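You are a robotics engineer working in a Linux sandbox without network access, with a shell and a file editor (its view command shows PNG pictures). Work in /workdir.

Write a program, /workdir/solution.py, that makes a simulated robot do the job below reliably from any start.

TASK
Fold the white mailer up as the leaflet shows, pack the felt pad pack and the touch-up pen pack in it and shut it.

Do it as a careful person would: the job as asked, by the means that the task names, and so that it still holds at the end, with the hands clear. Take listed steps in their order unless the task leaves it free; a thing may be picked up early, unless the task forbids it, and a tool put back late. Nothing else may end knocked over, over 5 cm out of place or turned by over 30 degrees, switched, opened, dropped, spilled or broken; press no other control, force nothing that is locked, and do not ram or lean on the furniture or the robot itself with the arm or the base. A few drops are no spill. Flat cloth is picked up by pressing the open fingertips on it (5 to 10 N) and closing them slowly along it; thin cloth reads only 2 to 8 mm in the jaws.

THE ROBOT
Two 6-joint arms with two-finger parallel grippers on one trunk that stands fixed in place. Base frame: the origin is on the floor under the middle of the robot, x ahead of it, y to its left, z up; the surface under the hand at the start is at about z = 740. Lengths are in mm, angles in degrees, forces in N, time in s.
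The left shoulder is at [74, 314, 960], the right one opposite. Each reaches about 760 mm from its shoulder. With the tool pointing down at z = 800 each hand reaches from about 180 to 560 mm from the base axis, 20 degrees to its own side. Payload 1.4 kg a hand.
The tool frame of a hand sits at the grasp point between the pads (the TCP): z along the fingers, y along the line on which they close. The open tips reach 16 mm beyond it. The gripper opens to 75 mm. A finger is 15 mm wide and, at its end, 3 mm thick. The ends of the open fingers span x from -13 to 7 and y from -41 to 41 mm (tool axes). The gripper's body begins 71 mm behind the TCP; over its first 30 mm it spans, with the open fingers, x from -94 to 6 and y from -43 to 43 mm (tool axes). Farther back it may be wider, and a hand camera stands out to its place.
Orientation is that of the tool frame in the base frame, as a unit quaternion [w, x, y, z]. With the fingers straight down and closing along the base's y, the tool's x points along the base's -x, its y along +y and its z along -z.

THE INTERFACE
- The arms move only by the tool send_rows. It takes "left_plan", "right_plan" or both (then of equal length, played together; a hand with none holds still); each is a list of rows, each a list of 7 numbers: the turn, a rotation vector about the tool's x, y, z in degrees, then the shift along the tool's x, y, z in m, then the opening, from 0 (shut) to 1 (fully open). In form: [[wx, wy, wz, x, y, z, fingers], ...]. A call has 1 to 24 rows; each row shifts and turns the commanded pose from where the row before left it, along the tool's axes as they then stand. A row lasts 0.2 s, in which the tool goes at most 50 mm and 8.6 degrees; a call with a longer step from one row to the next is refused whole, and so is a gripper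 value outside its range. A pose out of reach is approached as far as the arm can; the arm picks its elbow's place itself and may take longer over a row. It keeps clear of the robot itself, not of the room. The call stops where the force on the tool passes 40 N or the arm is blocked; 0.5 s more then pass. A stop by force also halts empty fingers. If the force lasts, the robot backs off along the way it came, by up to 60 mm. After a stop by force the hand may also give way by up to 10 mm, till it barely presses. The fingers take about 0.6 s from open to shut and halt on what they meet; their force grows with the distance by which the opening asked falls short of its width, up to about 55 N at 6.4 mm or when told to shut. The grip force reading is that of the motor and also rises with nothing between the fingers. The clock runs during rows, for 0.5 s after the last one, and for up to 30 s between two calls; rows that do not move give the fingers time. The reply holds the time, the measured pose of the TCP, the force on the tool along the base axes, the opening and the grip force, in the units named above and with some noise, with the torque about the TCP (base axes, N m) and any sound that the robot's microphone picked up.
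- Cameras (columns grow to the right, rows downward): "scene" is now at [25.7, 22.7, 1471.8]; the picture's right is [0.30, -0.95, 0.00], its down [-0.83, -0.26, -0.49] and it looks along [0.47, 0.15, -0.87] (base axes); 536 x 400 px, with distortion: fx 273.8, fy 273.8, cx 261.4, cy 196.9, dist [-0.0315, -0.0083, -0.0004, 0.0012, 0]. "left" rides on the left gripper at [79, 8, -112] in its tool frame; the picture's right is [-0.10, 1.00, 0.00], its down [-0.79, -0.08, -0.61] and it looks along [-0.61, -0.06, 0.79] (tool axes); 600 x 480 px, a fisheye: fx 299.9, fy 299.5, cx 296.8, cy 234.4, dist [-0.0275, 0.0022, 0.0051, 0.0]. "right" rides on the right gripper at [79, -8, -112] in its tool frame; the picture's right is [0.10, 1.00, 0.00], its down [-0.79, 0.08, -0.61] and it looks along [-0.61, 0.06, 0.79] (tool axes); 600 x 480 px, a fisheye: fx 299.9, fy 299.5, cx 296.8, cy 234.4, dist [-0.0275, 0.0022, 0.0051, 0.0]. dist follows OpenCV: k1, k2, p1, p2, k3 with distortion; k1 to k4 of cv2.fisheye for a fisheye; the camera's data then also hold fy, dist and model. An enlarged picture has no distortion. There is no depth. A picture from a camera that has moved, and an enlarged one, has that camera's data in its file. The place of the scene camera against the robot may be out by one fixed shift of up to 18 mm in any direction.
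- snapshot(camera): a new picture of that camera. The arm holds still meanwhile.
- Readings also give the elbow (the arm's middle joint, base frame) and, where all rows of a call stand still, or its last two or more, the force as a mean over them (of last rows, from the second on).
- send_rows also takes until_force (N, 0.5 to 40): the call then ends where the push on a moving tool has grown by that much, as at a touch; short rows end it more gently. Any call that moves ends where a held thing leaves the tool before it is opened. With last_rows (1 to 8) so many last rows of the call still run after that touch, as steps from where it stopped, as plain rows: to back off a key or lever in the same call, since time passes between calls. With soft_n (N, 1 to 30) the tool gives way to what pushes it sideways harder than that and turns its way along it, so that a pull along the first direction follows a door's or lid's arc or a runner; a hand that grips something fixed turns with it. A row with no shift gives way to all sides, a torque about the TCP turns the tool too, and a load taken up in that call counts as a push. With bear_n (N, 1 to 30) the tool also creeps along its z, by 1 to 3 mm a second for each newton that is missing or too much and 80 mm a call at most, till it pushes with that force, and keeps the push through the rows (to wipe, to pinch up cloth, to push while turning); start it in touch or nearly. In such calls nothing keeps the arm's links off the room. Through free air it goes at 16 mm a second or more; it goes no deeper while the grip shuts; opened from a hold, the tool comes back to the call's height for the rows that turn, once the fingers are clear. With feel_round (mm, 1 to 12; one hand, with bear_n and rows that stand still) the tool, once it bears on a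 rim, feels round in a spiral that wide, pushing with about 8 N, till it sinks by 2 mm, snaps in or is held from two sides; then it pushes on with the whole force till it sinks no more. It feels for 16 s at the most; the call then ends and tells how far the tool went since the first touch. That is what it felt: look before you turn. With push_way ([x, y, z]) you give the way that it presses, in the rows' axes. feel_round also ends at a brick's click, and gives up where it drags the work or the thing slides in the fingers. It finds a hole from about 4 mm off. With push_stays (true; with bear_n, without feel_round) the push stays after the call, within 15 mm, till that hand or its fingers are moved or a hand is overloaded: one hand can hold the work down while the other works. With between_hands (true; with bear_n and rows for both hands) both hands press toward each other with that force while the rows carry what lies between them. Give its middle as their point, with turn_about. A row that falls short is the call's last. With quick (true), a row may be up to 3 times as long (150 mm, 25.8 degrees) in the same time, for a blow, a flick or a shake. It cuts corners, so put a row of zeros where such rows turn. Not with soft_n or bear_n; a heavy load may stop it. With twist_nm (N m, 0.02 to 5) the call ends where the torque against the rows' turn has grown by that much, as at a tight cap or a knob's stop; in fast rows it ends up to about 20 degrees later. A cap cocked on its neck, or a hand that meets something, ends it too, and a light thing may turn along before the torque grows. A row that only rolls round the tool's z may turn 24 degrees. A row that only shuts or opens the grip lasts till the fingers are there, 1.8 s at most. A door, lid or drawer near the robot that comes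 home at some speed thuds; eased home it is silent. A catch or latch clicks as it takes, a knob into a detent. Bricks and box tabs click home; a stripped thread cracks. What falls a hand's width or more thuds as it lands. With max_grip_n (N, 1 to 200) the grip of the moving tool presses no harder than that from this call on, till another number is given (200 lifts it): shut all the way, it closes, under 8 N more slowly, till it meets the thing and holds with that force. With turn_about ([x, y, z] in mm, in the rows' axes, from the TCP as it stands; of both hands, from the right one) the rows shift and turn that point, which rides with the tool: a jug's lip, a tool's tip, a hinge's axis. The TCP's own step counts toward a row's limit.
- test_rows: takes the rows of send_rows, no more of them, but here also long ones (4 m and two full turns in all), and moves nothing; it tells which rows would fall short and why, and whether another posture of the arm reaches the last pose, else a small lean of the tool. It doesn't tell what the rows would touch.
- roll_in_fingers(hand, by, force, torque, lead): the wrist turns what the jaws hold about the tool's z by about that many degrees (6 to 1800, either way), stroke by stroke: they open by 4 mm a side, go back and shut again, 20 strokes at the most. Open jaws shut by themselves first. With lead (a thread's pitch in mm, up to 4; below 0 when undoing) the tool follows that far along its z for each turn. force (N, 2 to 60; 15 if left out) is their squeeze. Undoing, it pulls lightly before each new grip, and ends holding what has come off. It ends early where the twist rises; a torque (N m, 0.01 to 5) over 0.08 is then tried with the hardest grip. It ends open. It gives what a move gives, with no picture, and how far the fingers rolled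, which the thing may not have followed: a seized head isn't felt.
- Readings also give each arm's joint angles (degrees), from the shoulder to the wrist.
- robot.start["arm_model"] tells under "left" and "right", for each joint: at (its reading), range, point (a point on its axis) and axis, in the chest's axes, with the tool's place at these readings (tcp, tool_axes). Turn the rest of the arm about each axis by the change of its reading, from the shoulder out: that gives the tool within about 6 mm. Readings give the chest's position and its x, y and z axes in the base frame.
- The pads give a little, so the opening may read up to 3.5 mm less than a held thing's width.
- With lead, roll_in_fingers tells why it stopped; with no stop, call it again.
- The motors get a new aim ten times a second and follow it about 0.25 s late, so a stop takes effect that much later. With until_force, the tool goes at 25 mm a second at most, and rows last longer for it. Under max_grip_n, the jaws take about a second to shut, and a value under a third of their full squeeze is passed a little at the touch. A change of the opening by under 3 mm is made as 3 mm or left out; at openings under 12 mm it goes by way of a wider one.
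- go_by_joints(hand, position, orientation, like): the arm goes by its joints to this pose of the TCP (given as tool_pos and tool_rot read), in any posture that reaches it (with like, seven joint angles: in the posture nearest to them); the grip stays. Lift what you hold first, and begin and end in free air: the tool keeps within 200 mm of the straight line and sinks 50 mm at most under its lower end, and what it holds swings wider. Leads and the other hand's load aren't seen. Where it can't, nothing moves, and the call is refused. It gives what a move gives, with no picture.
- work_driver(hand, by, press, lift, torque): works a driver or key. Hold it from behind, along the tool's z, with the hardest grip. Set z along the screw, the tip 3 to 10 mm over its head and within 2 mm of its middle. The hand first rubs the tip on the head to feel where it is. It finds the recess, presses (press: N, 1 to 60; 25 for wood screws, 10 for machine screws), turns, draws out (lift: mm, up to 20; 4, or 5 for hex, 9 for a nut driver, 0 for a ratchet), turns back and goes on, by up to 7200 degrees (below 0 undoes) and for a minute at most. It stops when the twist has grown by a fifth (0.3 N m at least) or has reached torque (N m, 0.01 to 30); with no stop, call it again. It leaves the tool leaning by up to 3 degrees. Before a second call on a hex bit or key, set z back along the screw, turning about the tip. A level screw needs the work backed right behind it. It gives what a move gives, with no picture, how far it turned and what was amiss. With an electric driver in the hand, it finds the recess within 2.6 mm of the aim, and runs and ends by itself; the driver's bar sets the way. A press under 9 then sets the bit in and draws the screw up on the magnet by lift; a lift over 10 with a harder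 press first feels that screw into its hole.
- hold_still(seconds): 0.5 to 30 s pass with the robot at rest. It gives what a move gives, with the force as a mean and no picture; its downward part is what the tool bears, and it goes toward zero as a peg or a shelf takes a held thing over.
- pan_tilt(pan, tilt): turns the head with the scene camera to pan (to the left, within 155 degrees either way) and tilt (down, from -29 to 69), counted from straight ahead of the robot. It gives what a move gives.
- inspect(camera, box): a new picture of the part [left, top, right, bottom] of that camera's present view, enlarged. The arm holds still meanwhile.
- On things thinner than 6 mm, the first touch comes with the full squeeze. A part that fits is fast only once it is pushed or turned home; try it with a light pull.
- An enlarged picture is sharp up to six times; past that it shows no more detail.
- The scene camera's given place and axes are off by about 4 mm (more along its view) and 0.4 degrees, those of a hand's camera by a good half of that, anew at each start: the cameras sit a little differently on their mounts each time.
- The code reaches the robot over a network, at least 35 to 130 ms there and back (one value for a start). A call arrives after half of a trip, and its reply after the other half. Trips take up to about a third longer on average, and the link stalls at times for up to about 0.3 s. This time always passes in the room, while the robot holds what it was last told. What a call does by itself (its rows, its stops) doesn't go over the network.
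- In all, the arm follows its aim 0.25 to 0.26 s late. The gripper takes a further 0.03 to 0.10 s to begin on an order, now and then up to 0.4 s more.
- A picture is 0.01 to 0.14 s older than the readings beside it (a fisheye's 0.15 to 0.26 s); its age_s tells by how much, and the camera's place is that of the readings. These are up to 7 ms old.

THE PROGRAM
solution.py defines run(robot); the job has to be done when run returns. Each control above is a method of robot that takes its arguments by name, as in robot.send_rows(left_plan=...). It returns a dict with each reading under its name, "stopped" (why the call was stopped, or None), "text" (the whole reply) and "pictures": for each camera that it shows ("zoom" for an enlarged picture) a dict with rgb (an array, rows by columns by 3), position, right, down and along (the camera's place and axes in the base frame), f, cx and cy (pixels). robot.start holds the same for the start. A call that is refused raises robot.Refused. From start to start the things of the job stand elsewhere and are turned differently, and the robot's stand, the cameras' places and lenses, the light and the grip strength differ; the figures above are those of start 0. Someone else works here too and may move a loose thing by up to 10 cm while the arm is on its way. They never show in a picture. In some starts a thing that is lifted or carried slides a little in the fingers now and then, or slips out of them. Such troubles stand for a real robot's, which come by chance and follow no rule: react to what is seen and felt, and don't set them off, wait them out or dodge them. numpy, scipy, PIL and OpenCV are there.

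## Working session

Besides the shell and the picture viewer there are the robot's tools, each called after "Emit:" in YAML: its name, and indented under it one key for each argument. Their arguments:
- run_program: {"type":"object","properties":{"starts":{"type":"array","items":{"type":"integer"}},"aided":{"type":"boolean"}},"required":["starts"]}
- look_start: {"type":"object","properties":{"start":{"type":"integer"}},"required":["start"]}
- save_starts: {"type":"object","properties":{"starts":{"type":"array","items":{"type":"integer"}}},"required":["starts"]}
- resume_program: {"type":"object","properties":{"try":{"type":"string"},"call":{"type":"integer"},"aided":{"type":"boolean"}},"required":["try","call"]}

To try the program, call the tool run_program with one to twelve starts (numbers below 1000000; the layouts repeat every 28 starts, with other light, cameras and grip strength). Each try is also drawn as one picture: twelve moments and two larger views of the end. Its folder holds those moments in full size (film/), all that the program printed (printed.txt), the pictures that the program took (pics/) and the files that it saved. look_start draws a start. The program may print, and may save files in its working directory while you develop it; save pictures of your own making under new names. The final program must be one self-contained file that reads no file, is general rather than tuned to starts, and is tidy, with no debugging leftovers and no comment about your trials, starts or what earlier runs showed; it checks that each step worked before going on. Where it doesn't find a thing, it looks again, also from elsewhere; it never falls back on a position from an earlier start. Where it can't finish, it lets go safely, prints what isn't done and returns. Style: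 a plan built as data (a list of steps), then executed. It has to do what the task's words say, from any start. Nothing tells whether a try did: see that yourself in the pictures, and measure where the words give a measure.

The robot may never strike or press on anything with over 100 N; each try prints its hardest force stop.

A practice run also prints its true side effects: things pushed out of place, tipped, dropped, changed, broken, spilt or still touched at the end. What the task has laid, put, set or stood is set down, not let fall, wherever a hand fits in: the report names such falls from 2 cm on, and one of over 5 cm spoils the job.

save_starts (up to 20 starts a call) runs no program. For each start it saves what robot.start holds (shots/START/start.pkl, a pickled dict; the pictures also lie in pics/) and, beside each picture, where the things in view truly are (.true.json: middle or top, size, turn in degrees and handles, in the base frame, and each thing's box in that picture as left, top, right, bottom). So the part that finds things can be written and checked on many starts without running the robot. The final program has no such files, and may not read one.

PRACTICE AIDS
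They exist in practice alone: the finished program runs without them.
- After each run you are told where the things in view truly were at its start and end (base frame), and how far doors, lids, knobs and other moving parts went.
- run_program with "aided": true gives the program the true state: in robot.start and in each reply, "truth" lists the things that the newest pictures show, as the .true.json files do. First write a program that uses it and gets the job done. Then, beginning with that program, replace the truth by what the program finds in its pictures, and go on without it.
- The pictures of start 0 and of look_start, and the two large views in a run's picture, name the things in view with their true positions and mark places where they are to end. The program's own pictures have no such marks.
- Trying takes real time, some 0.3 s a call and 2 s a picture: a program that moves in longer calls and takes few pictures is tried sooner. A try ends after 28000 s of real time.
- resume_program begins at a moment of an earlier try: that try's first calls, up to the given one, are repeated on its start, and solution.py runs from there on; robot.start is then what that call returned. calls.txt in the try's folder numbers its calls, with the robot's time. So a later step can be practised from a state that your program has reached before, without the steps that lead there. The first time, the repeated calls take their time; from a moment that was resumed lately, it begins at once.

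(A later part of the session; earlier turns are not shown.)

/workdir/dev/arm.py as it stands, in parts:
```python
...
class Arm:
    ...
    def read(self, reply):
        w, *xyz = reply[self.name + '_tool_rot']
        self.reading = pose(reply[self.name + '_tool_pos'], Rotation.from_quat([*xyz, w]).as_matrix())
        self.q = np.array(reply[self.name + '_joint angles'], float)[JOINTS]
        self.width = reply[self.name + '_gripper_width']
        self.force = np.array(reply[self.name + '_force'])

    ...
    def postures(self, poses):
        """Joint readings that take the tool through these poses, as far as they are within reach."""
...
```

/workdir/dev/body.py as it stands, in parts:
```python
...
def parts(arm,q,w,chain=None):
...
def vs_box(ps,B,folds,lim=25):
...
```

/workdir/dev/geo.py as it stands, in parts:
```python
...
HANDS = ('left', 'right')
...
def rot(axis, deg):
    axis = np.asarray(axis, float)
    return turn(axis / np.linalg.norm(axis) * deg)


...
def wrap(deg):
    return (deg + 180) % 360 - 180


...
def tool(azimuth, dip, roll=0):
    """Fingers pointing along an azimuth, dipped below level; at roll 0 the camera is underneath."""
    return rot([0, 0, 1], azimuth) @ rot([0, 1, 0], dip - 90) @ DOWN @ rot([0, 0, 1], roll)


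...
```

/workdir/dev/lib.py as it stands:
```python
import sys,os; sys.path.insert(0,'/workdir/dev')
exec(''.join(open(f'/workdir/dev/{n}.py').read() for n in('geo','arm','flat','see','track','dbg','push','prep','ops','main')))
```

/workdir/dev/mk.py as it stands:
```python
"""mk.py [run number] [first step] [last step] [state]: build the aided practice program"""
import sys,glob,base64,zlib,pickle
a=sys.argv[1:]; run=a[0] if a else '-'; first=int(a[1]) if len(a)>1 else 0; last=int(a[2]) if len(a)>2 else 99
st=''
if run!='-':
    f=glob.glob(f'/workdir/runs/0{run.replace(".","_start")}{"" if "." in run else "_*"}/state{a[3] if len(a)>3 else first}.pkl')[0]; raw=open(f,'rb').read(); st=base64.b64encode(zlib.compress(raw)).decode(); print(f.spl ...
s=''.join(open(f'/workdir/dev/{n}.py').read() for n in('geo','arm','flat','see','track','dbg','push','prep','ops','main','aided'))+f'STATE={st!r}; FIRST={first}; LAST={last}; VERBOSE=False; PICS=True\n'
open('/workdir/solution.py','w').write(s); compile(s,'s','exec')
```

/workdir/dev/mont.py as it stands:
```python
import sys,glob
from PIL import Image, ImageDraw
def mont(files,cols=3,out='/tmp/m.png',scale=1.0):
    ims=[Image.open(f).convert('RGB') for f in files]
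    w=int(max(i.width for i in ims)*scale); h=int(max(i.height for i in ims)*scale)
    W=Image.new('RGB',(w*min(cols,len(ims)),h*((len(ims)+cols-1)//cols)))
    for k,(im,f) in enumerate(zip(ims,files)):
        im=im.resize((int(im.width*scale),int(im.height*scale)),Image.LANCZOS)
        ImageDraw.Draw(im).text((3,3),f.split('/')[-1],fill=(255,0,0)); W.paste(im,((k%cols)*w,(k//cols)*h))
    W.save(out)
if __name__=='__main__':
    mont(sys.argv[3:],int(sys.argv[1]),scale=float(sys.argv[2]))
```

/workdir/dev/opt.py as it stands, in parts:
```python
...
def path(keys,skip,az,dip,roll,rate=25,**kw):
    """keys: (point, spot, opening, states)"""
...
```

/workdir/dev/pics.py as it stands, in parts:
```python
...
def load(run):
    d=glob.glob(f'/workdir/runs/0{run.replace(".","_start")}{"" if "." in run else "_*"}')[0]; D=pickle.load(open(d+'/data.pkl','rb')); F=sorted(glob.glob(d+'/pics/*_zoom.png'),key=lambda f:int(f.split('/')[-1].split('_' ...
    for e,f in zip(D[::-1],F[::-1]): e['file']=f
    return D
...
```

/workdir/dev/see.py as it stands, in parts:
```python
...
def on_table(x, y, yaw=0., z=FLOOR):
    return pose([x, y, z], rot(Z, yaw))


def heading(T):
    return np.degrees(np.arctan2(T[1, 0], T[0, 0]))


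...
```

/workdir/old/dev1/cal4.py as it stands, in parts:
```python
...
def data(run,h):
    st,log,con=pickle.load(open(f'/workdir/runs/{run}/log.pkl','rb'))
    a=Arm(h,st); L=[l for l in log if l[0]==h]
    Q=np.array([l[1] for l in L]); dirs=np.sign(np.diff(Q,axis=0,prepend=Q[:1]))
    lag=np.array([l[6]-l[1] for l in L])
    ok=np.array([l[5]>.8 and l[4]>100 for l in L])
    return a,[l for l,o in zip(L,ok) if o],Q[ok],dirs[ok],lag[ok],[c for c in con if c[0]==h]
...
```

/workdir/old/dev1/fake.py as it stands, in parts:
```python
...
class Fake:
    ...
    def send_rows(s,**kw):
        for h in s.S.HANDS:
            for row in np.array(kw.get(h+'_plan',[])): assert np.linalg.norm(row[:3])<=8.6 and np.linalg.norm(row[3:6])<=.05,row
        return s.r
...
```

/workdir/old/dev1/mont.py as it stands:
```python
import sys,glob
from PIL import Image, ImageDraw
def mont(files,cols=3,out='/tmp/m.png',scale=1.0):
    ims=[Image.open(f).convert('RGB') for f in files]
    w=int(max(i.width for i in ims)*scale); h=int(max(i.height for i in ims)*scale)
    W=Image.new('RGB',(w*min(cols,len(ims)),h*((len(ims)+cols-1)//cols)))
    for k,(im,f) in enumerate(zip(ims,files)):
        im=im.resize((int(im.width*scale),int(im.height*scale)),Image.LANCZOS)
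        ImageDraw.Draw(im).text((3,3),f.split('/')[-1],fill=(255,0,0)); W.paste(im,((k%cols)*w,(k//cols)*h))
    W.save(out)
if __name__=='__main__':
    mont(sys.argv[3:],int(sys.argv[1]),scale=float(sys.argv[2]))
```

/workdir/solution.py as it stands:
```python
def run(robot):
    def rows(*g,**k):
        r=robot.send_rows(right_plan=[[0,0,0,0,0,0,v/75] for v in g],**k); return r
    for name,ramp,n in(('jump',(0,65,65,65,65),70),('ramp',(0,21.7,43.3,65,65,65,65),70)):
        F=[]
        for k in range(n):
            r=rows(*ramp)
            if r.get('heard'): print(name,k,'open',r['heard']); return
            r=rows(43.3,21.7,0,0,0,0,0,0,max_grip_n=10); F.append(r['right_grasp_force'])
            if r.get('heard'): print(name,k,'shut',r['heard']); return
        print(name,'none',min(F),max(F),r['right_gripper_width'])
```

```bash
cd /workdir/runs; ls 093_start11 068*; cat 093_start11/printed.txt | head; ls 093_start11/*.txt 093_start11/*.json 2>/dev/null; cat ../dev/dry.py | head -100
```

```text
068_start10:
calls.txt
data.pkl
film
film.png
log.txt
pics
printed.txt
solution.py
state10.pkl
state11.pkl
state12.pkl
state13.pkl
state14.pkl
state15.pkl
state16.pkl
state17.pkl
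state18.pkl
state6.pkl
state7.pkl
state8.pkl
state9.pkl

093_start11:
calls.txt
data.pkl
film
film.png
log.txt
pics
printed.txt
solution.py
state0.pkl
state1.pkl
state10.pkl
state11.pkl
state12.pkl
state13.pkl
state14.pkl
state2.pkl
state3.pkl
state4.pkl
state5.pkl
state6.pkl
state7.pkl
state8.pkl
state9.pkl
fold the left front ear in: stopped in row 23 (left hand): the arm was blocked (forearm on something outside); the commanded pose is now the measured one
again 12
again 14
again 14
again 14
fold the right front ear in: 31 is not a number from 0.5 to 30
again 14
fold the right front ear in: 41 is not a number from 0.5 to 30
again 14
fold the right front ear in: 51 is not a number from 0.5 to 30
093_start11/calls.txt
093_start11/log.txt
093_start11/printed.txt
"""dry.py first last [x y yaw] [s:start] [p:rows] [l:limit]: clearances along the plan, offline"""
import sys,pickle,inspect,json,numpy as np,cv2,body
exec(''.join(open(f'/workdir/dev/{n}.py').read() for n in('geo','arm','flat','see','track','push')))
for n in('prep','ops','main'): exec(compile(open(f'/workdir/dev/{n}.py').read(),n,'exec'))
np.set_printoptions(precision=0,suppress=True,linewidth=170)
opt=lambda k,d:([v[2:] for v in sys.argv[1:] if v[:2]==k+':']+[d])[0]
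a=[v for v in sys.argv[1:] if ':' not in v]; first,last=int(a[0]),int(a[1]); cx,cy,yaw=map(float,a[2:5]) if len(a)>2 else(440,20,0)
want=[int(k) for k in opt('p','-1').split(',')]; LIM=float(opt('l',6)); S=opt('s',None)
exec(opt('x','pass'))
class Robot: start=pickle.load(open(f'/workdir/shots/{S or 6}/start.pkl','rb'))
job=Job(Robot); job.box=job.place=on_table(cx,cy,yaw); job.leaflet=np.array([cx+90,cy-195]); job.edge=200; state={'tilt':0.}; queue=[]; row=0; step=-1; ims=[]; LOW=[]
job.packs={'felt pad pack':on_table(cx-20,cy-405,40,748.5),'pen pack':on_table(cx-20,cy+405,70,748.5)}
if S:
    th={t['name']:t for c in('left','right','scene') for t in json.load(open(f'/workdir/shots/{S}/pics/000_{c}.true.json'))['things']}
    job.box=on_table(*th['white mailer']['centre'][:2],th['white mailer']['yaw']+90)
    job.packs={k:on_table(*th[n]['centre'][:2],th[n]['yaw'],748.5) for k,n in(('felt pad pack',)*2,('pen pack','touch-up pen pack'))}
    pic=Robot.start['pictures']['scene']; v=View(pic,camera_pose(pic)); job.edge=spot_table_edge(v); job.leaflet=spot_leaflet(v,job.box,job.edge)
    job.leaflet=np.array([job.edge+300.,-110])
    while off_leaflet(job.leaflet,at(job.box,EDGE_POINT))<40 and job.leaflet[0]<job.edge+400: job.leaflet+=[5,-10]
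    if S=='10': job.leaflet=np.array([544,-107.])
    job.place=on_table(np.median([job.edge+128,434,job.leaflet[0]-100]),max(20,job.leaflet[1]+195)); print('START',S,'edge',job.edge,'leaflet',job.leaflet,'place',job.place[:2,3])
HP='tip finger carriage body motor lug cam stalk'.split()
ROOM=[('chest',body.Hull(body.cube((-70,125),(-230,230),(860,915))),np.eye(4)),('plate',body.Hull(body.cube((-70,125),(-420,420),(880,905))),np.eye(4)),
      ('leaflet',body.Hull(np.array([(x,y,z) for y in(0,-420) for x,z in((0,0),(134,265),(193,0))],float)),pose([*job.leaflet,740]))]
def note(self,paths,k,n):
    new={}
    for p in paths.values():
        if k<len(p) and isinstance(p[k],tuple): new.update(next((v for v in p[k] if isinstance(v,dict)),{}))
    old=dict(state); state.update(new)
    queue.extend({key:old.get(key,0)+(v-old.get(key,0))*t for key,v in state.items()} for t in np.arange(1,n+1)/n)
def play(self,plans,**kw):
    global row
    near={}; low={}; n=max(map(len,plans.values())); r0=row; margin=(99,'')
    for i in range(n):
        for a,p in plans.items(): a.goal_q,a.grip,a.push=p[i]; a.q=a.goal_q; a.reading=a.chain(a.q)[0]; a.width=a.grip if a.grip or not HELD.get(a) else PACKS[HELD[a]][1]
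        st=dict(queue[min(i,len(queue)-1)]); row+=1
        if not first<=step<=last: continue
        for a in plans: low[a.name[0]]=np.minimum(low.get(a.name[0],999),[a.q[2],a.q[4],88-abs(a.q[3])])
        if LIM<-10:
            for a in plans: m=np.minimum(a.q-a.range[:,0]-[0,0,22,0,6,0],a.range[:,1]-a.q); margin=min(margin,(m.min(),f'{a.name[0]}J{m.argmin()+1}'))
            continue
        B=job.box
        if st['tilt']: B=B@hinge(np.array([51.5,0,0]),Y,st['tilt']); st['back']=max(st['tilt'],st.get('back',0))
        ps={a:body.parts(a,a.goal_q,a.width) for a in self.arms.values()}
        for a,T in REL.items(): ps[a].append(('pack',PK[HELD[a]],a.goal@T))
        d=body.vs_parts(*ps.values(),36); d={k:v-(8 if all(n.rstrip('+-') in HP for n in k) else 28) for k,v in d.items()}
        d={('L'+k[0],'R'+k[1]):v for k,v in d.items()}
        for a in ps:
            if a not in plans and not BOTH: continue
            e={**body.vs_box(ps[a],B,st,LIM),**body.vs_table(ps[a]),**body.vs_parts([p for p in ps[a] if p[0]!='upper'],ROOM+[(k[:3],PK[k],T) for k,T in job.packs.items() if k!=HELD.get(a)],20)}
            d.update({(a.name[0].upper()+m,t):v for (m,t),v in e.items() if not((m[:3]=='tip' and t not in('leaflet','fel','pen') and PLAN[step][1].__name__!='pack_in' or m in('pack','tip+','tip-') and t in('table','floor')) and v>-2.5)})
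            m=np.minimum(a.q-a.range[:,0],a.range[:,1]-a.q); margin=min(margin,(m.min(),f'{a.name[0]}J{m.argmin()+1}'))
        for k,v in d.items():
            if v<LIM and v<near.get(k,(99,))[0]: near[k]=(v,row)
        if row in want:
            it=body.scene(B,st,*ps.values())+[(PK[k],T,(0,200,0)) for k,T in job.packs.items() if k not in HELD.values()]; ims.append(np.hstack([body.draw(it,az,el,job.box[:3,3]+[0,0,70],1.0,(500,380)) for az,el in((180,12),(180,90),(110,15))])); cv2.putText(ims[-1],str(row),(3,15),0,.5,0)
    queue.clear()
    if getattr(self,'strain',0)>1.5 and first<=step<=last: print('   STRAIN',[f.filename[0]+str(f.lineno) for f in inspect.stack() if f.filename in('ops','prep')][-1],margin[1],round(self.strain))
    self.strain=0
    for k,v in low.items():
        if v[0]<float(opt('e',0)): print('   ELBOW',[f.filename[0]+str(f.lineno) for f in inspect.stack() if f.filename in('ops','prep')][-1],k,v)
    best={}
    for (m,t),(v,r) in sorted(near.items(),key=lambda t:t[1]): best.setdefault((m[0],t.rstrip('+-')),f'{m}/{t}:{v:.0f}@{r}')
    if LIM>-10 and (near or margin[0]<5): print(f'   {[f.filename[0]+str(f.lineno) for f in inspect.stack() if f.filename in("ops","prep")][-1]} rows {r0+1}-{row}:',' '.join(list(best.values())[:5]),f'{margin[1]} margin {margin[0]:.0f}' if margin[0]<5 else '')
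BOTH=opt('b',0); HELD,REL={},{}; PK={k:body.Hull(body.cube(*[(-v/2,v/2) for v in s])) for k,s in PACKS.items()}
Rig.note,Rig.play=note,play; Rig.call=lambda *a,**k:{}
Arm.now=property(lambda a:a.goal); Job.sight=lambda s,a,**k:a.sightings.append(0) or True
Job.find_blank=lambda s,*a,**k:s.clear_view(); Job.survey=lambda s:s.clear_view(); Job.find_pack=lambda s,n,a:s.packs[n]; Job.pack_in_hand_view=lambda s,a,n:s.packs[n]
_take,_stroke,_pull=Job.take,Pusher.plan,Job.pull_in
def take(s,a,n,w): HELD[a]=n; way=_take(s,a,n,w); REL[a]=inv(a.goal)@s.packs[n]; return way
def pull(s,a,p): print('   pull in'); _pull(s,a,p); s.packs[HELD[a]]=pose(-90*unit((p[:3,3]-a.points[0])*[1,1,0]))@p
def stroke(s,B,G):
    import time; t=time.time(); p=_stroke(s,B,G); n=len(p[job.left])-2
    job.next=next(r[n] for r,m,h in s.strokes(B,G,min(25,s.room(B)-2,s.room(G)-2)) if len(r)>n and all(np.allclose(tips_at(h[a][1][n+1],h[a][0]),p[a][-1]) for a in p))
    print('   stroke to',job.next[:2,3],round(heading(job.next)),'e%d'%min(job.ease(a,[raised(q[0],50),*q,raised(q[-1],60)]) for a,q in p.items()),'%.0fs'%(time.time()-t)); return p
def log(s,tag,*a):
    if tag[:6]=='stroke': s.box=s.next
    if tag=='shove': s.packs['felt pad pack']=pose([9,0,0])@s.packs['felt pad pack']
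    if tag in('down','set'):
        for arm in list(REL): T=arm.goal@REL.pop(arm); s.packs[HELD[arm]]=on_table(*T[:2,3],heading(T),748.5+3*(tag=='set')); 
Job.take,Pusher.plan,Job.log,Job.pull_in=take,stroke,log,pull
Job.see_packs=lambda s:0
Job.look=lambda s,**k:s.folds.update({k:v for k,v in state.items() if k!='tilt'})
try:
    for step,(_,name,args,*_) in list(enumerate(PLAN))[:last+1]:
        name=name.__name__
        if step<first and step in(1,4,5)+(2,3)*(not S): continue
        if step>=first and not S: print(step,name,args,'row',row)
        HELD.clear()
        if name=='park' and job.parked(args[0]): continue
        getattr(job,name)(*[job.rig.arms.get(a,a) for a in args])
        job.look()
except Trouble as e: print('TROUBLE',e,[f.filename+str(f.lineno) for f in inspect.trace() if f.filename in('ops','prep')])
if ims: cv2.imwrite('/tmp/m.png',np.vstack(ims))
```

```bash
cd /workdir; python dev/mk.py 93.11 2 3; sed -n 84,92p runs/068_start10/log.txt | cut -c1-160; grep -n "def pack_in" -A22 runs/068_start10/solution.py | cut -c1-170 | tail -12
```

```text
093_start11 call 30
== 17 pack_in ['felt pad pack', 'right'] call 381
  386 seen [ 0.  -4.6 -1.5]:  | r[-167 -361   76]w74
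  388 gripped:  | r[-167 -367    6]w45
  391 in: rt=44 @486,264,742 y7 t1 | r[ 11 -54  35]w44
  393 set: rt=40 @486,264,741 t0 | r[ 14 -54  12]w44
    394 {'heard': 'crack'} None
  look [475.8 268.4] 6.6 front=81 back=66 lfe=90 lbe=62 lw=10 lo=42 lt=32 li=69 rfe=3 rw=7 rt=40
== 18 fold_tuck ['right'] call 397
TROUBLE the left arm does not reach [430. 476. 903.]
1344-                for extra in (0, -360 * arm.side):
1345-                    yield carried(grasp, beside[:3, 3] * (X + Y) + grasp[:3, 3] * Z, gap(grasp, beside)[1][2] + extra, 9)
1346-        self.withdraw()
1347-        way = self.take(arm, name, ways)
1348-        self.carry(arm, name, *[raised(T, 18) for T in way])
1349-        self.carry(arm, name, over(-15, 215, 86, 4), over(-8, y + 10, 86, 7), over(x / 2 - 3, y, 58, lean * .7), over(x - lean / 4, y, z + 22))
1350-        self.log('in')
1351-        self.carry(arm, name, over(x, y, z + 8), (over(x, y, z), [0, 0, -1.5]), speed=4)
1352-        self.log('set', True)
1353-        self.go(arm, [0, 0, 0], width + 6, rest=3, max_grip_n=200)
1354-        self.go(arm, over(x - lean / 6, y, z + 24), speed=8)
1355-        if shove:
```

Emit:
resume_program:
  try: "093_start11"
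  call: 30
  aided: true

```text
start 11: the program ran to its end; ended at 60 s after 13 calls; force stops 0; side effects: ck pads broken; picture: runs/095_start11/film.png
truly, at the start (base frame, mm): white mailer middle [454.0, 28.0, 741.0], turned -64.0 degrees; felt pad pack middle [450.0, -252.0, 748.0], turned -102.0 degrees; white mailer inside top [457.0, 29.0, 743.0], turned -64.0 degrees; touch-up pen pack middle [579.0, 401.0, 748.0], turned 61.0 degrees; white mailer front wall middle [381.0, -7.0, 741.0], turned to 0.0 degrees (shut 90.0, open 0.0); white mailer right front ear middle [431.0, -108.0, 741.0], turned to -0.0 degrees (shut 90.0, open 0.0); white mailer left front ear middle [334.0, 95.0, 741.0], turned to -0.0 degrees (shut 90.0, open 0.0); white mailer right outer wall middle [507.0, -83.0, 741.0], turned to -0.0 degrees (shut 90.0, open 0.0); white mailer right wall top middle [520.0, -112.0, 741.0], turned to -0.0 degrees (shut 90.0, open 0.0); white mailer right inner wall middle [534.0, -140.0, 741.0], turned to -0.0 degrees (shut 90.0, open 0.0); white mailer left outer wall middle [401.0, 138.0, 741.0], turned to -0.0 degrees (shut 90.0, open 0.0); white mailer back wall middle [526.0, 63.0, 741.0], turned to -0.0 degrees (shut 90.0, open 0.0); white mailer right back ear middle [573.0, -40.0, 741.0], turned to 0.0 degrees (shut 90.0, open 0.0); white mailer left wall top middle [387.0, 167.0, 741.0], turned to -0.0 degrees (shut 90.0, open 0.0); white mailer left inner wall middle [373.0, 196.0, 741.0], turned to -0.0 degrees (shut 90.0, open 0.0); white mailer left back ear middle [476.0, 163.0, 741.0], turned to 0.0 degrees (shut 90.0, open 0.0)
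truly, at the end (base frame, mm): white mailer middle [454.0, 28.0, 741.0], turned -64.0 degrees; felt pad pack middle [425.0, -323.0, 748.0], turned -103.0 degrees; white mailer inside top [457.0, 29.0, 743.0], turned -64.0 degrees; touch-up pen pack middle [579.0, 401.0, 748.0], turned 61.0 degrees; white mailer left inner wall middle [373.0, 196.0, 741.0], turned to -0.0 degrees (shut 90.0, open 0.0); white mailer left wall top middle [387.0, 167.0, 741.0], turned to -0.0 degrees (shut 90.0, open 0.0); white mailer left outer wall middle [401.0, 138.0, 741.0], turned to -0.0 degrees (shut 90.0, open 0.0); white mailer left back ear middle [476.0, 163.0, 741.0], turned to 0.0 degrees (shut 90.0, open 0.0); white mailer left front ear middle [334.0, 95.0, 741.0], turned to -0.0 degrees (shut 90.0, open 0.0); white mailer right front ear middle [431.0, -108.0, 741.0], turned to -0.0 degrees (shut 90.0, open 0.0); white mailer left lid wing middle [553.0, 190.0, 741.0], turned to 0.0 degrees (shut 90.0, open 0.0); white mailer right inner wall middle [534.0, -140.0, 741.0], turned to -0.0 degrees (shut 90.0, open 0.0)
truly, parts that move: white mailer front wall turns from 90 (shut) to 0 (open) degrees: 0 at the start, 0 to 0 on the way, 0 at the end; white mailer right front ear turns from 90 (shut) to 0 (open) degrees: -0 at the start, -0 to -0 on the way, -0 at the end; white mailer left front ear turns from 90 (shut) to 0 (open) degrees: -0 at the start, -0 to -0 on the way, -0 at the end; white mailer right outer wall turns from 90 (shut) to 0 (open) degrees: -0 at the start, -0 to -0 on the way, -0 at the end; white mailer right wall top turns from 90 (shut) to 0 (open) degrees: -0 at the start, -0 to -0 on the way, -0 at the end; white mailer right inner wall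 turns from 90 (shut) to 0 (open) degrees: -0 at the start, -0 to -0 on the way, -0 at the end; white mailer left outer wall turns from 90 (shut) to 0 (open) degrees: -0 at the start, -0 to -0 on the way, -0 at the end; white mailer back wall turns from 90 (shut) to 0 (open) degrees: -0 at the start, -0 to -0 on the way, -0 at the end
end call 43 looks off: 0
```

```bash
cd /workdir; cat > solution.py <<'E'
def run(robot):
    print(robot.start['right_gripper_width'],robot.start['right_grasp_force'])
    for rows in ([[0,0,0,0,0,-.001,0]],[[0,0,0,0,0,0,21.7/75]],[[0,0,0,0,0,0,43.3/75]],[[0,0,0,0,0,0,65/75]]):
        r=robot.send_rows(right_plan=rows); print(r['time'],r['right_gripper_width'],r['right_grasp_force'],r.get('heard'))
E
```

```text
(no output)
```

Emit:
resume_program:
  try: "093_start11"
  call: 39

```text
start 11: the program ran to its end; ended at 57 s after 4 calls; force stops 0; side effects: ck pads broken; picture: runs/096_start11/film.png
truly, at the start (base frame, mm): white mailer middle [454.0, 28.0, 741.0], turned -64.0 degrees; felt pad pack middle [450.0, -252.0, 748.0], turned -102.0 degrees; white mailer inside top [457.0, 29.0, 743.0], turned -64.0 degrees; touch-up pen pack middle [579.0, 401.0, 748.0], turned 61.0 degrees; white mailer front wall middle [381.0, -7.0, 741.0], turned to 0.0 degrees (shut 90.0, open 0.0); white mailer right front ear middle [431.0, -108.0, 741.0], turned to -0.0 degrees (shut 90.0, open 0.0); white mailer left front ear middle [334.0, 95.0, 741.0], turned to -0.0 degrees (shut 90.0, open 0.0); white mailer right outer wall middle [507.0, -83.0, 741.0], turned to -0.0 degrees (shut 90.0, open 0.0); white mailer right wall top middle [520.0, -112.0, 741.0], turned to -0.0 degrees (shut 90.0, open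 0.0); white mailer right inner wall middle [534.0, -140.0, 741.0], turned to -0.0 degrees (shut 90.0, open 0.0); white mailer left outer wall middle [401.0, 138.0, 741.0], turned to -0.0 degrees (shut 90.0, open 0.0); white mailer back wall middle [526.0, 63.0, 741.0], turned to -0.0 degrees (shut 90.0, open 0.0); white mailer right back ear middle [573.0, -40.0, 741.0], turned to 0.0 degrees (shut 90.0, open 0.0); white mailer left wall top middle [387.0, 167.0, 741.0], turned to -0.0 degrees (shut 90.0, open 0.0); white mailer left inner wall middle [373.0, 196.0, 741.0], turned to -0.0 degrees (shut 90.0, open 0.0); white mailer left back ear middle [476.0, 163.0, 741.0], turned to 0.0 degrees (shut 90.0, open 0.0)
truly, at the end (base frame, mm): white mailer middle [454.0, 28.0, 741.0], turned -64.0 degrees; felt pad pack middle [424.0, -321.0, 748.0], turned -103.0 degrees; white mailer inside top [457.0, 29.0, 743.0], turned -64.0 degrees; touch-up pen pack middle [579.0, 401.0, 748.0], turned 61.0 degrees; white mailer right inner wall middle [534.0, -140.0, 741.0], turned to -0.0 degrees (shut 90.0, open 0.0); white mailer right front ear middle [431.0, -108.0, 741.0], turned to -0.0 degrees (shut 90.0, open 0.0); white mailer right wall top middle [520.0, -112.0, 741.0], turned to -0.0 degrees (shut 90.0, open 0.0); white mailer right outer wall middle [507.0, -83.0, 741.0], turned to -0.0 degrees (shut 90.0, open 0.0); mailer leaflet middle [699.0, -320.0, 873.0], turned -90.0 degrees; white mailer front wall middle [381.0, -7.0, 741.0], turned to 0.0 degrees (shut 90.0, open 0.0); white mailer right back ear middle [573.0, -40.0, 741.0], turned to 0.0 degrees (shut 90.0, open 0.0); white mailer left inner wall middle [373.0, 196.0, 741.0], turned to -0.0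 degrees (shut 90.0, open 0.0); white mailer left wall top middle [387.0, 167.0, 741.0], turned to -0.0 degrees (shut 90.0, open 0.0); white mailer left outer wall middle [401.0, 138.0, 741.0], turned to -0.0 degrees (shut 90.0, open 0.0); white mailer right lid wing middle [642.0, 4.0, 741.0], turned to 0.0 degrees (shut 90.0, open 0.0); white mailer left back ear middle [476.0, 163.0, 741.0], turned to 0.0 degrees (shut 90.0, open 0.0)
truly, parts that move: white mailer front wall turns from 90 (shut) to 0 (open) degrees: 0 at the start, 0 to 0 on the way, 0 at the end; white mailer right front ear turns from 90 (shut) to 0 (open) degrees: -0 at the start, -0 to -0 on the way, -0 at the end; white mailer left front ear turns from 90 (shut) to 0 (open) degrees: -0 at the start, -0 to -0 on the way, -0 at the end; white mailer right outer wall turns from 90 (shut) to 0 (open) degrees: -0 at the start, -0 to -0 on the way, -0 at the end; white mailer right wall top turns from 90 (shut) to 0 (open) degrees: -0 at the start, -0 to -0 on the way, -0 at the end; white mailer right inner wall turns from 90 (shut) to 0 (open) degrees: -0 at the start, -0 to -0 on the way, -0 at the end; white mailer left outer wall turns from 90 (shut) to 0 (open) degrees: -0 at the start, -0 to -0 on the way, -0 at the end; white mailer back wall turns from 90 (shut) to 0 (open) degrees: -0 at the start, -0 to -0 on the way, -0 at the end
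43.8 12.7
53.3 43.8 11.8 None
54.1 43.8 12.9 None
55.4 43.8 0.1 crack
56.6 64.8 0.1 None
```

```bash
cd /workdir/runs; for s in 093_start10 093_start13 093_start12 092_start7 092_start9; do echo $s; grep -n 'place' $s/log.txt | cut -c1-80; awk '/== pack the felt/,/== fold the tuck/' $s/log.txt | grep -v 'sight\|gripped\|seen\|^  felt\|^  pen' | cut -c1-230 | head -16; done
```

```text
093_start10
3:  edge 198.0 leaflet [ 544. -107.] place [434.  88.]
== pack the felt pad pack try 0 (22) call 556
  569 in: lbe=89 | r[ 11 -43  38]w44
  571 set:  | r[ 13 -44  15]w44
  574 shove: rbe=90 | r[ 15 -24  15]w40
  577 look [445.   81.9] -0.2 q0.90 
  578 fel [ -1. -59.]..[44. 15.]:  | r[ -32 -215  118]w37
== pack the pen pack try 0 (23) call 578
  588 in:  | l[-18  21  41]w27
  590 set:  | l[-16  21  24]w27
  595 look [442.8  82.1] 0.6 q0.88 
  596 fel [  2. -60.]..[46. 14.] pen [-33. -55.]..[ 2. 59.]: lfe=89 @454,78,741 y1 | l[-25 215 123]w35
== fold the tuck in try 0 (24) call 596
093_start13
3:  edge 268.0 leaflet [601. -77.] place [434. 118.]
== pack the felt pad pack try 0 (22) call 381
  394 in:  | r[ 13 -45  40]w44
  396 set: lbe=89 | r[ 15 -45  18]w44
  399 shove:  | r[ 18 -26  18]w40
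  402 look [438.5 108.3] 0.2 q0.92 
  403 fel [  2. -64.]..[47.  9.]:  | r[ -28 -217  122]w37
== pack the pen pack try 0 (23) call 403
  414 in:  | l[-17  21  38]w27
    415 {'the left forearm leant on something, up to 7 N': ''} None
  416 set: lid=-2 @431,120,742 | l[ 1 14 23]w27
    417 {'the left forearm leant on something, up to 6 N': '', 'left hand out of reach, approached as far as the arm can': "row 1 (row 1: the arm can't take that pose from this posture; short by 0.0 mm an"} None
  418 trouble row 1 (row 1: the arm can't take that pose from this posture; short by 0.0 mm and 4.0 degrees):  | l[ 5 13 25]w27
    419 {'the left forearm leant on something, up to 6 N': ''} None
    420 {'the left forearm leant on something, up to 6 N': ''} None
  423 look [438.3 108.1] 0.4 q0.90 lid=2
== pack the pen pack try 1 (23) call 423
093_start12
3:  edge 246.0 leaflet [ 487. -182.] place [387.  20.]
== pack the felt pad pack try 0 (22) call 964
  976 in:  | r[ 15 -44  41]w44
  978 set: lbe=89 | r[ 17 -44  19]w44
  981 shove:  | r[ 21 -25  19]w40
  984 look [400.6  16.3] -0.4 q0.89 
  985 fel [  3. -60.]..[49. 14.]:  | r[ -27 -218  120]w37
== pack the pen pack try 0 (23) call 985
  995 in:  | l[-16  20  38]w27
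  997 set:  | l[-14  21  17]w27
  1002 look [397.8  16.5] 0.8 q0.84 
  1003 fel [  4. -59.]..[48. 13.] pen [-24. -54.]..[ 3. 58.]: rfe=90 @409,18,741 y1 | l[-22 217 120]w35
== fold the tuck in try 0 (24) call 1003
092_start7
3:  edge 310.0 leaflet [ 658. -113.] place [438.  82.]
== pack the felt pad pack try 0 (22) call 521
  534 in: lbe=89 | r[ 14 -43  37]w44
  536 set:  | r[ 17 -43  15]w44
  539 shove:  | r[ 20 -23  16]w40
  542 look [444.8  76.1] -2.3 q0.90 
  543 fel [  3. -56.]..[49. 17.]:  | r[ -28 -216  118]w37
== pack the pen pack try 0 (23) call 543
  554 in:  | l[-18  19  39]w27
  556 set:  | l[-15  19  18]w27
  561 look [442.1  76.5] -1.7 q0.89 rw=-3 lid=-2
  562 fel [  4. -56.]..[49. 17.] pen [-27. -57.]..[ 2. 56.]: lfe=89 @439,80,741 y-1 | l[-25 213 122]w35
== fold the tuck in try 0 (24) call 562
092_start9
3:  edge 260.0 leaflet [ 598. -134.] place [434.  61.]
== pack the felt pad pack try 0 (22) call 474
  487 in: lbe=89 li=99 | r[ 14 -42  40]w44
  489 set:  | r[ 16 -41  19]w44
  492 shove:  | r[ 18 -21  19]w37
  495 look [441.3  55.1] 1.1 q0.90 
  496 fel [  2. -56.]..[48. 16.]:  | r[ -31 -213  123]w37
== pack the pen pack try 0 (23) call 496
  507 in:  | l[-15  19  36]w28
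  509 set: lid=-2 | l[-11  20  14]w28
  514 look [439.6  55.8] 2.3 q0.86 lid=-2
  515 fel [  5. -58.]..[49. 15.] pen [-26. -54.]..[ 4. 58.]: lfe=90 @438,72,741 y2 | l[-22 212 117]w36
== fold the tuck in try 0 (24) call 515
```

```bash
cd /workdir/dev; python dry.py 22 23 438 108 0 l:8 2>&1 | cut -c1-200; python dry.py 22 23 395 20 0 l:4 2>&1 | cut -c1-200; cat body.py | head -50; ls ../runs/093_start13/pics | tail -12
```

```text
22 pack_in ('felt pad pack', 'right') row 1817
   o345 rows 1818-1823: Rcarriage+/front:2@1818 Rbody/lid:2@1818 Rm5/tuck:7@1818 Rcarriage-/right top:7@1818 Rcarriage-/right inner:7@1818 
   o345 rows 1824-1832: Rbody/lid:2@1824 Rbody/tuck:5@1825 Rcarriage+/front:8@1824 
   o348 rows 1907-1929: Rcarriage-/lid:6@1928 Rcarriage-/right wing:7@1928 
   o350 rows 1930-1937: Rcarriage-/lid:3@1936 Rcarriage+/front:4@1936 Rm5/tuck:5@1936 Rcarriage-/right wing:5@1936 Rtip-/back:7@1936 
   o352 rows 1938-1943: Rcarriage-/lid:1@1940 Rcarriage+/front:2@1940 Rcarriage-/right wing:3@1940 Rtip-/back:4@1940 Rm5/tuck:5@1938 
   o355 rows 1944-1951: Rcarriage-/lid:2@1944 Rcarriage+/front:3@1944 Rtip-/back:4@1950 Rcarriage-/right wing:6@1944 Rm5/tuck:6@1944 
   o357 rows 1952-1955: Rcarriage-/lid:8@1952 
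23 pack_in ('pen pack', 'left') row 1979
   o348 rows 2066-2090: Ltip-/front:4@2089 Lm5/tuck:7@2089 
   o350 rows 2091-2098: Lm5/tuck:-10@2097 Lfinger-/front:-1@2097 Ltip+/fel:1@2097 
   o352 rows 2099-2103: Lm5/tuck:-10@2099 Lfinger-/front:-4@2100 Ltip+/fel:1@2100 
   o357 rows 2104-2107: Lm5/tuck:-7@2104 Lfinger-/front:-2@2104 Ltip+/fel:7@2104 
   o358 rows 2108-2132: Ltip-/front:8@2108 
22 pack_in ('felt pad pack', 'right') row 1812
   o345 rows 1813-1818: Rcarriage+/front:2@1813 Rbody/lid:2@1813 Rm5/tuck:2@1813 
   o345 rows 1819-1827: Rbody/lid:2@1819 
   o350 rows 1919-1926: Rm5/tuck:2@1925 Rcarriage-/lid:3@1925 
   o352 rows 1927-1932: Rcarriage-/lid:1@1929 Rm5/tuck:2@1927 Rcarriage+/front:2@1929 Rcarriage-/right wing:3@1929 
   o355 rows 1933-1940: Rcarriage-/lid:2@1933 Rcarriage+/front:3@1933 
23 pack_in ('pen pack', 'left') row 1968
   o350 rows 2079-2086: Lm5/tuck:-2@2085 Lfinger-/front:-1@2085 Ltip+/fel:1@2085 
   o352 rows 2087-2091: Lfinger-/front:-4@2088 Lm5/tuck:-2@2087 Ltip+/fel:1@2088 
   o357 rows 2092-2095: Lfinger-/front:-2@2092 Lm5/tuck:3@2092 
"""Offline design tool: convex parts of the arms, clearances, drawing."""
import numpy as np, cv2
from scipy.spatial import ConvexHull,cKDTree
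from geo import *
def cube(x,y,z): return np.array(list(itertools.product(x,y,z)),float)
def cyl(a,b,r,n=10):
    a,b=np.array(a,float),np.array(b,float); d=unit(b-a); u=unit(np.cross(d,[.3,.5,.8])); v=np.cross(d,u)
    ring=np.array([u*np.cos(t)+v*np.sin(t) for t in np.arange(n)*2*np.pi/n])*r/np.cos(np.pi/n)**.5
    return np.r_[a+ring,b+ring]
class Hull:
    def __init__(s,V):
        h=ConvexHull(V); s.V=V; eq=np.unique(h.equations.round(4),axis=0); s.N,s.d=eq[:,:3],eq[:,3]
        s.faces=[]
        for n,d in zip(s.N,s.d):
            P=V[np.abs(V@n+d)<.05]
            if len(P)<3: continue
            c=P.mean(0); u=unit(P[0]-c); v=np.cross(n,u); s.faces.append((P[np.argsort(np.arctan2((P-c)@v,(P-c)@u))],n))
        pts=[V]
        for P,n in s.faces:
            for a,b in zip(P,np.roll(P,-1,0)):
                k=int(np.linalg.norm(a-b)/6)+1; pts.append(a+(b-a)*np.arange(k)[:,None]/k)
        s.P=np.unique(np.concatenate(pts).round(1),axis=0); s.tree=cKDTree(s.P); s.c=V.mean(0); s.r=np.linalg.norm(V-s.c,axis=1).max()
    def sd(s,P): return (P@s.N.T+s.d).max(1)
def finger(sg):
    m=np.array([1,sg,1])
    a=np.array([[6,0,16],[-6,0,16],[6,3,16],[-6,3,16],[6,0,-20],[-30,0,-20],[6,10,-20],[-12,15,-20],[-30,5,-20]],float)
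    b=np.array([[6,0,-20],[-30,0,-20],[6,10,-20],[-12,15,-20],[-30,5,-20],[6,0,-56],[6,22,-56],[-30,26,-56],[-86,0,-52],[-86,12,-56]],float)
    return Hull(a*m),Hull(b*m),Hull(cube((-90,6),(0,26),(-54,-71))*m)
FING={s:finger(s) for s in(1,-1)}
BODY=Hull(cube((-94,6),(-43,43),(-71,-90))); MOT=Hull(cyl((-44,0,-90),(-44,0,-195),29)); LUG=Hull(cube((-90,-70),(-14,14),(-88,-112)))
CAM={s:Hull(np.r_[(cube((-12,12),(-12,12),(-22,2))@rot([0,1,0],-38).T)+[79,8*s,-112]]) for s in(1,-1)}
STALK={s:Hull(cyl((-15,0,-122),(85,8*s,-122),6,4)) for s in(1,-1)}
M5=Hull(cyl((0,0,30),(0,0,97),30)); BR=Hull(cube((-30,70),(-32,32),(22,45))); J4=Hull(cube((40,100),(-34,34),(-30,40)))
_c={}
def bar(L,r):
    k=(round(L),r)
    if k not in _c: _c[k]=Hull(cyl((0,0,0),(0,0,k[0]),r,8))
    return _c[k]
def frame(p,z,x=(.3,.5,.8)):
    z=unit(z); y=unit(np.cross(z,x)); return pose(p,np.c_[np.cross(y,z),y,z])
def parts(arm,q,w,chain=None):
    T,ax,pt=(chain or arm.true_chain)(q); s=arm.side; out=[]
    for sg in(1,-1):
        F=T@pose([0,sg*w/2,0])
        out+=[(n+'+-'[sg<0],h,F) for n,h in zip(('tip','finger','carriage'),FING[sg])]
    out+=[('body',BODY,T),('motor',MOT,T),('lug',LUG,T),('cam',CAM[s],T),('stalk',STALK[s],T)]
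    W=at(T,[-44,0,-166]); F=frame(W,pt[4]-W,pt[3]-W)
    out+=[('m5',M5,F),('bracket',BR,F),('j4',J4,F)]
    d=pt[3]-pt[2]; d-=ax[2]*(d@ax[2]); up=unit(np.cross(ax[2],d)); up*=np.sign(up@(pt[2]-pt[1])); e=pt[3]-d+up*60
    for n,a,b,r in(('fore',pt[3],e,36),('upper',pt[2],pt[1],45)): out.append((n,bar(np.linalg.norm(b-a),r),frame(a,b-a)))
546_right.json
546_right.png
548_scene.json
548_scene.png
549_left.json
549_left.png
550_right.json
550_right.png
551_zoom.json
551_zoom.png
552_zoom.json
552_zoom.png
```

```bash
cd /workdir/dev; cat > /tmp/pen.py <<'E'
import sys,pickle,numpy as np
sys.path.insert(0,'/workdir/dev')
from lib import *
import body
np.set_printoptions(precision=0,suppress=True,linewidth=170)
class Robot: start=pickle.load(open('/workdir/shots/6/start.pkl','rb'))
job=Job(Robot)
st=dict(front=89.5,back=89.5,lid=0,tuck=0,**{f'{s} {k}':v for s in HANDS for k,v in LOCKED.items()})
def chk(arm,x,y,z,lean,dip,w,az=-90):
    out={}
    for pl in((438,108),(445,125),(434,60),(390,20),(434,20)):
        job.box=on_table(*pl)
        T=job.way(arm,[x,y,z],rot(Y,-lean)@tool(az,dip))[0]
        q=[*arm.postures([T])]
        if not q: out['reach']=-99; continue
        for (m,t),v in body.vs_box(body.parts(arm,q[0],w),job.box,st,12).items():
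            k=m+'/'+t
            if v<out.get(k,99): out[k]=v
    return ' '.join(f'{k}:{v:.0f}' for k,v in sorted(out.items(),key=lambda t:t[1])[:5])
if __name__=='__main__':
  for x,y,lean,dip in[(-14,20,7,70),(-16,43,3,70),(-18,43,0,70),(-18,43,0,66),(-18,48,0,68),(-18,30,0,62),(-18,10,0,56),(-18,43,0,76)]:
    print(x,y,lean,dip,chk(job.left,x,y,16,lean,dip,28))
E
python /tmp/pen.py
```

```text
-14 20 7 70 m5/tuck:-9 finger-/front:-0 tip-/front:2 tip-/floor:8 tip+/floor:11
-16 43 3 70 m5/tuck:-19 finger-/front:2 tip-/front:3 tip-/floor:9 tip+/floor:10
-18 43 0 70 m5/tuck:-25 finger-/front:2 tip-/front:2 bracket/tuck:7 tip-/floor:10
-18 43 0 66 m5/tuck:-25 finger-/front:2 tip-/front:2 bracket/tuck:6 tip-/floor:9
-18 48 0 68 m5/tuck:-25 finger-/front:2 tip-/front:2 bracket/tuck:7 tip-/floor:10
-18 30 0 62 m5/tuck:-25 finger-/front:2 tip-/front:2 bracket/tuck:6 tip-/floor:9
-18 10 0 56 m5/tuck:-25 finger-/front:1 tip-/front:3 bracket/tuck:5 carriage-/front:8
-18 43 0 76 m5/tuck:-25 finger-/front:2 tip-/front:2 bracket/tuck:8 tip-/floor:11
```

```bash
cd /workdir/dev; python dry.py 23 23 438 108 0 l:-3 p:2100 2>&1 | cut -c1-200
```

```text
23 pack_in ('pen pack', 'left') row 1979
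   o350 rows 2091-2098: Lm5/tuck:-10@2097 
   o352 rows 2099-2103: Lm5/tuck:-10@2099 Lfinger-/front:-4@2100 
   o357 rows 2104-2107: Lm5/tuck:-7@2104 
```

View /tmp/m.png

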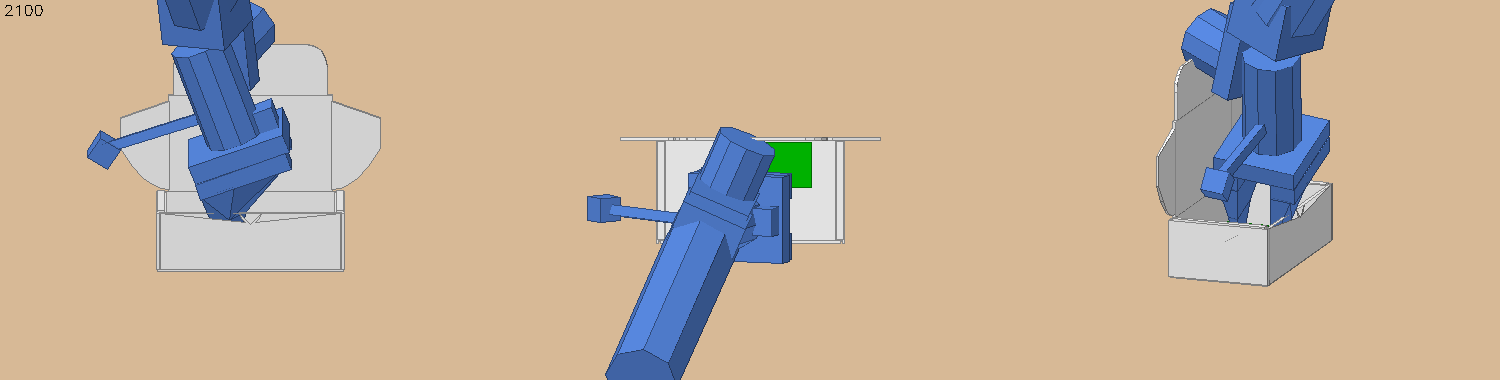

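```bash
cd /workdir/dev; cat > /tmp/pk.py <<'E'
import sys,pickle,glob,numpy as np
sys.path.insert(0,'/workdir/dev')
from lib import *
np.set_printoptions(precision=0,suppress=True,linewidth=170)
for r in sys.argv[1:]:
    D=pickle.load(open(glob.glob(f'/workdir/runs/*{r.replace(".","_start")}/data.pkl')[0],'rb')); o=[]
    for d in D:
        if d['step'] in(22,23) and d['tag'] in('set','shove','look'):
            B=d['box']; G=d['gauge']; s=f"{d['tag']} B{B[0,3]:.0f}"
            for k,(c,yaw,t) in d['packs'].items():
                p=at(inv(B)@G,np.array(c,float))
                if abs(p[1])<90 and (d['step']==22)==(k[0]=='f'): s+=f" {k[0]}({p[0]:.0f},{p[2]:.0f})y{wrap(2*(yaw-heading(inv(G)@B)-90))/2:.0f}"
            if s not in o: o.append(s)
    print(r,' | '.join(o))
E
python /tmp/pk.py 93.10 93.12 93.13 92.2 92.7 92.8 92.9
```

```text
93.10 set B446 f(10,16)y2 | shove B445 f(21,10)y3 | look B445 f(21,10)y3 | set B446 t(-17,25)y1 | look B443 t(-17,18)y-4
93.12 set B401 f(16,20)y0 | shove B401 f(26,10)y2 | look B401 f(26,10)y2 | set B401 t(-15,17)y0 | look B398 t(-12,10)y-1
93.13 set B439 f(15,16)y1 | shove B439 f(24,10)y1 | look B439 f(24,10)y1 | set B439 t(1,28)y1 | look B439 t(-11,16)y-8
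92.2 set B447 f(15,17)y2 | shove B447 f(24,10)y3 | look B447 f(25,10)y3 | set B447 t(-14,17)y-1 | look B444 t(-11,10)y-0
92.7 set B445 f(16,16)y-0 | shove B445 f(26,10)y2 | look B445 f(26,10)y2 | set B445 t(-16,15)y-0 | look B443 t(-14,10)y-1
92.8 set B439 f(16,17)y-1 | shove B439 f(25,10)y0 | look B439 f(26,10)y0 | set B439 t(-15,17)y-1 | look B436 t(-13,10)y-1
92.9 set B441 f(16,18)y-1 | shove B441 f(25,10)y-0 | look B441 f(25,10)y-0 | set B441 t(-13,19)y0 | look B439 t(-11,10)y-2
```

```bash
cd /workdir/dev; cat > /tmp/p2.py <<'E'
exec(open('/tmp/pen.py').read().split("if __name__")[0])
for x,y,z,lean,dip in[(-17,20,23,7,70),(-16,20,23,9,70),(-15,20,23,11,70),(-16,20,23,9,76),(-16,-10,23,9,76),(-16,-30,23,9,80),(-16,20,23,9,85)]:
    print(x,y,z,lean,dip,chk(job.left,x,y,z,lean,dip,28))
E
python /tmp/p2.py; grep -h 'place' ../runs/09*/log.txt | sort -u; for s in 0 1 2 3 4 5 6 7 8 9 10 11 12 13; do python - <<E
import json,glob
for f in glob.glob('/workdir/shots/$s/pics/000_scene.true.json'):
    for t in json.load(open(f))['things']:
        if 'leaflet' in t['name']: print($s,t['centre'],t['yaw'],end=' ; ')
E
done
```

```text
-17 20 23 7 70 m5/tuck:-5 tip-/front:-0 finger-/front:-0
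-16 20 23 9 70 m5/tuck:-1 finger-/front:-1 tip-/front:-0
-15 20 23 11 70 finger-/front:-2 tip-/front:-0 m5/tuck:3 tip-/floor:12
-16 20 23 9 76 m5/tuck:-1 finger-/front:-1 tip-/front:-0
-16 -10 23 9 76 finger-/front:-1 tip-/front:-0 m5/tuck:0
-16 -30 23 9 80 finger-/front:-1 tip-/front:-0 m5/tuck:7
-16 20 23 9 85 finger-/front:-1 m5/tuck:-1 tip-/front:-0
  edge 198.0 leaflet [ 544. -107.] place [434.  88.]
  edge 242.0 leaflet [ 595. -116.] place [434.  79.]
  edge 244.0 leaflet [ 589. -134.] place [434.  61.]
  edge 246.0 leaflet [ 487. -182.] place [387.  20.]
  edge 260.0 leaflet [ 542.4 -209. ] place [434.  20.]
  edge 260.0 leaflet [ 598. -134.] place [434.  61.]
  edge 268.0 leaflet [601. -77.] place [434. 118.]
  edge 310.0 leaflet [ 658. -113.] place [438.  82.]
5 [674.0, -411.0, 873.0] -91.0 ; 
```

```bash
cd /workdir/dev; ls ../runs/093_start13/pics/*zoom.png | sed 's/.*\///' | tr '\n' ' ' | tail -c 260; echo; cat pics.py | head -12; awk '/== pack the pen pack try 1/,/== pack the pen pack try 2/' ../runs/093_start13/log.txt | cut -c1-150
```

```text
417_zoom.png 419_zoom.png 430_zoom.png 445_zoom.png 448_zoom.png 451_zoom.png 452_zoom.png 465_zoom.png 467_zoom.png 472_zoom.png 487_zoom.png 488_zoom.png 503_zoom.png 504_zoom.png 519_zoom.png 520_zoom.png 535_zoom.png 536_zoom.png 551_zoom.png 552_zoom.png 
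"""pics.py run call [call..] [s:scale]: montage of recorded zooms"""
import sys,glob,pickle
from mont import mont
def load(run):
    d=glob.glob(f'/workdir/runs/0{run.replace(".","_start")}{"" if "." in run else "_*"}')[0]; D=pickle.load(open(d+'/data.pkl','rb')); F=sorted(glob.glob(d+'/pics/*_zoom.png'),key=lambda f:int(f.split('/')[-1].split('_')[0]))
    for e,f in zip(D[::-1],F[::-1]): e['file']=f
    return D
if __name__=='__main__':
    D=load(sys.argv[1]); a=[v for v in sys.argv[2:] if ':' not in v]; s=float(([v[2:] for v in sys.argv if v[:2]=='s:']+[.7])[0])
    if not a: print([(e['call'],e['tag'][:6]) for e in D])
    else: mont([min(D,key=lambda e:abs(e['call']-int(c)))['file'] for c in a],3,scale=s)
== pack the pen pack try 1 (23) call 423
  438 trouble the pen pack is not to be seen: back=90 @430,120,741 | 
  439 look [438.2 107.9] 0.4 q0.91 lid=2
== pack the pen pack try 2 (23) call 439
```

```bash
cd /workdir/dev; python pics.py 93.13 423 438 439 s:.6; python - <<'E'
import sys,json,cv2,numpy as np
sys.path.insert(0,'/workdir/dev')
from lib import *
from pics import load
D=load('93.13')
for e in D:
    if e['call'] in(423,439):
        print(e['call'],e['tag'],e['file'][-14:],e['packs'])
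E
```

```text
423 look s/472_zoom.png {'felt pad pack': ([458.0, 90.0, 751.0], -90.0, 0), 'touch-up pen pack': ([419.0, 115.0, 757.0], 83.0, 90)}
439 look s/488_zoom.png {'felt pad pack': ([458.0, 90.0, 751.0], -90.0, 0), 'touch-up pen pack': ([419.0, 115.0, 757.0], 83.0, 90)}
```

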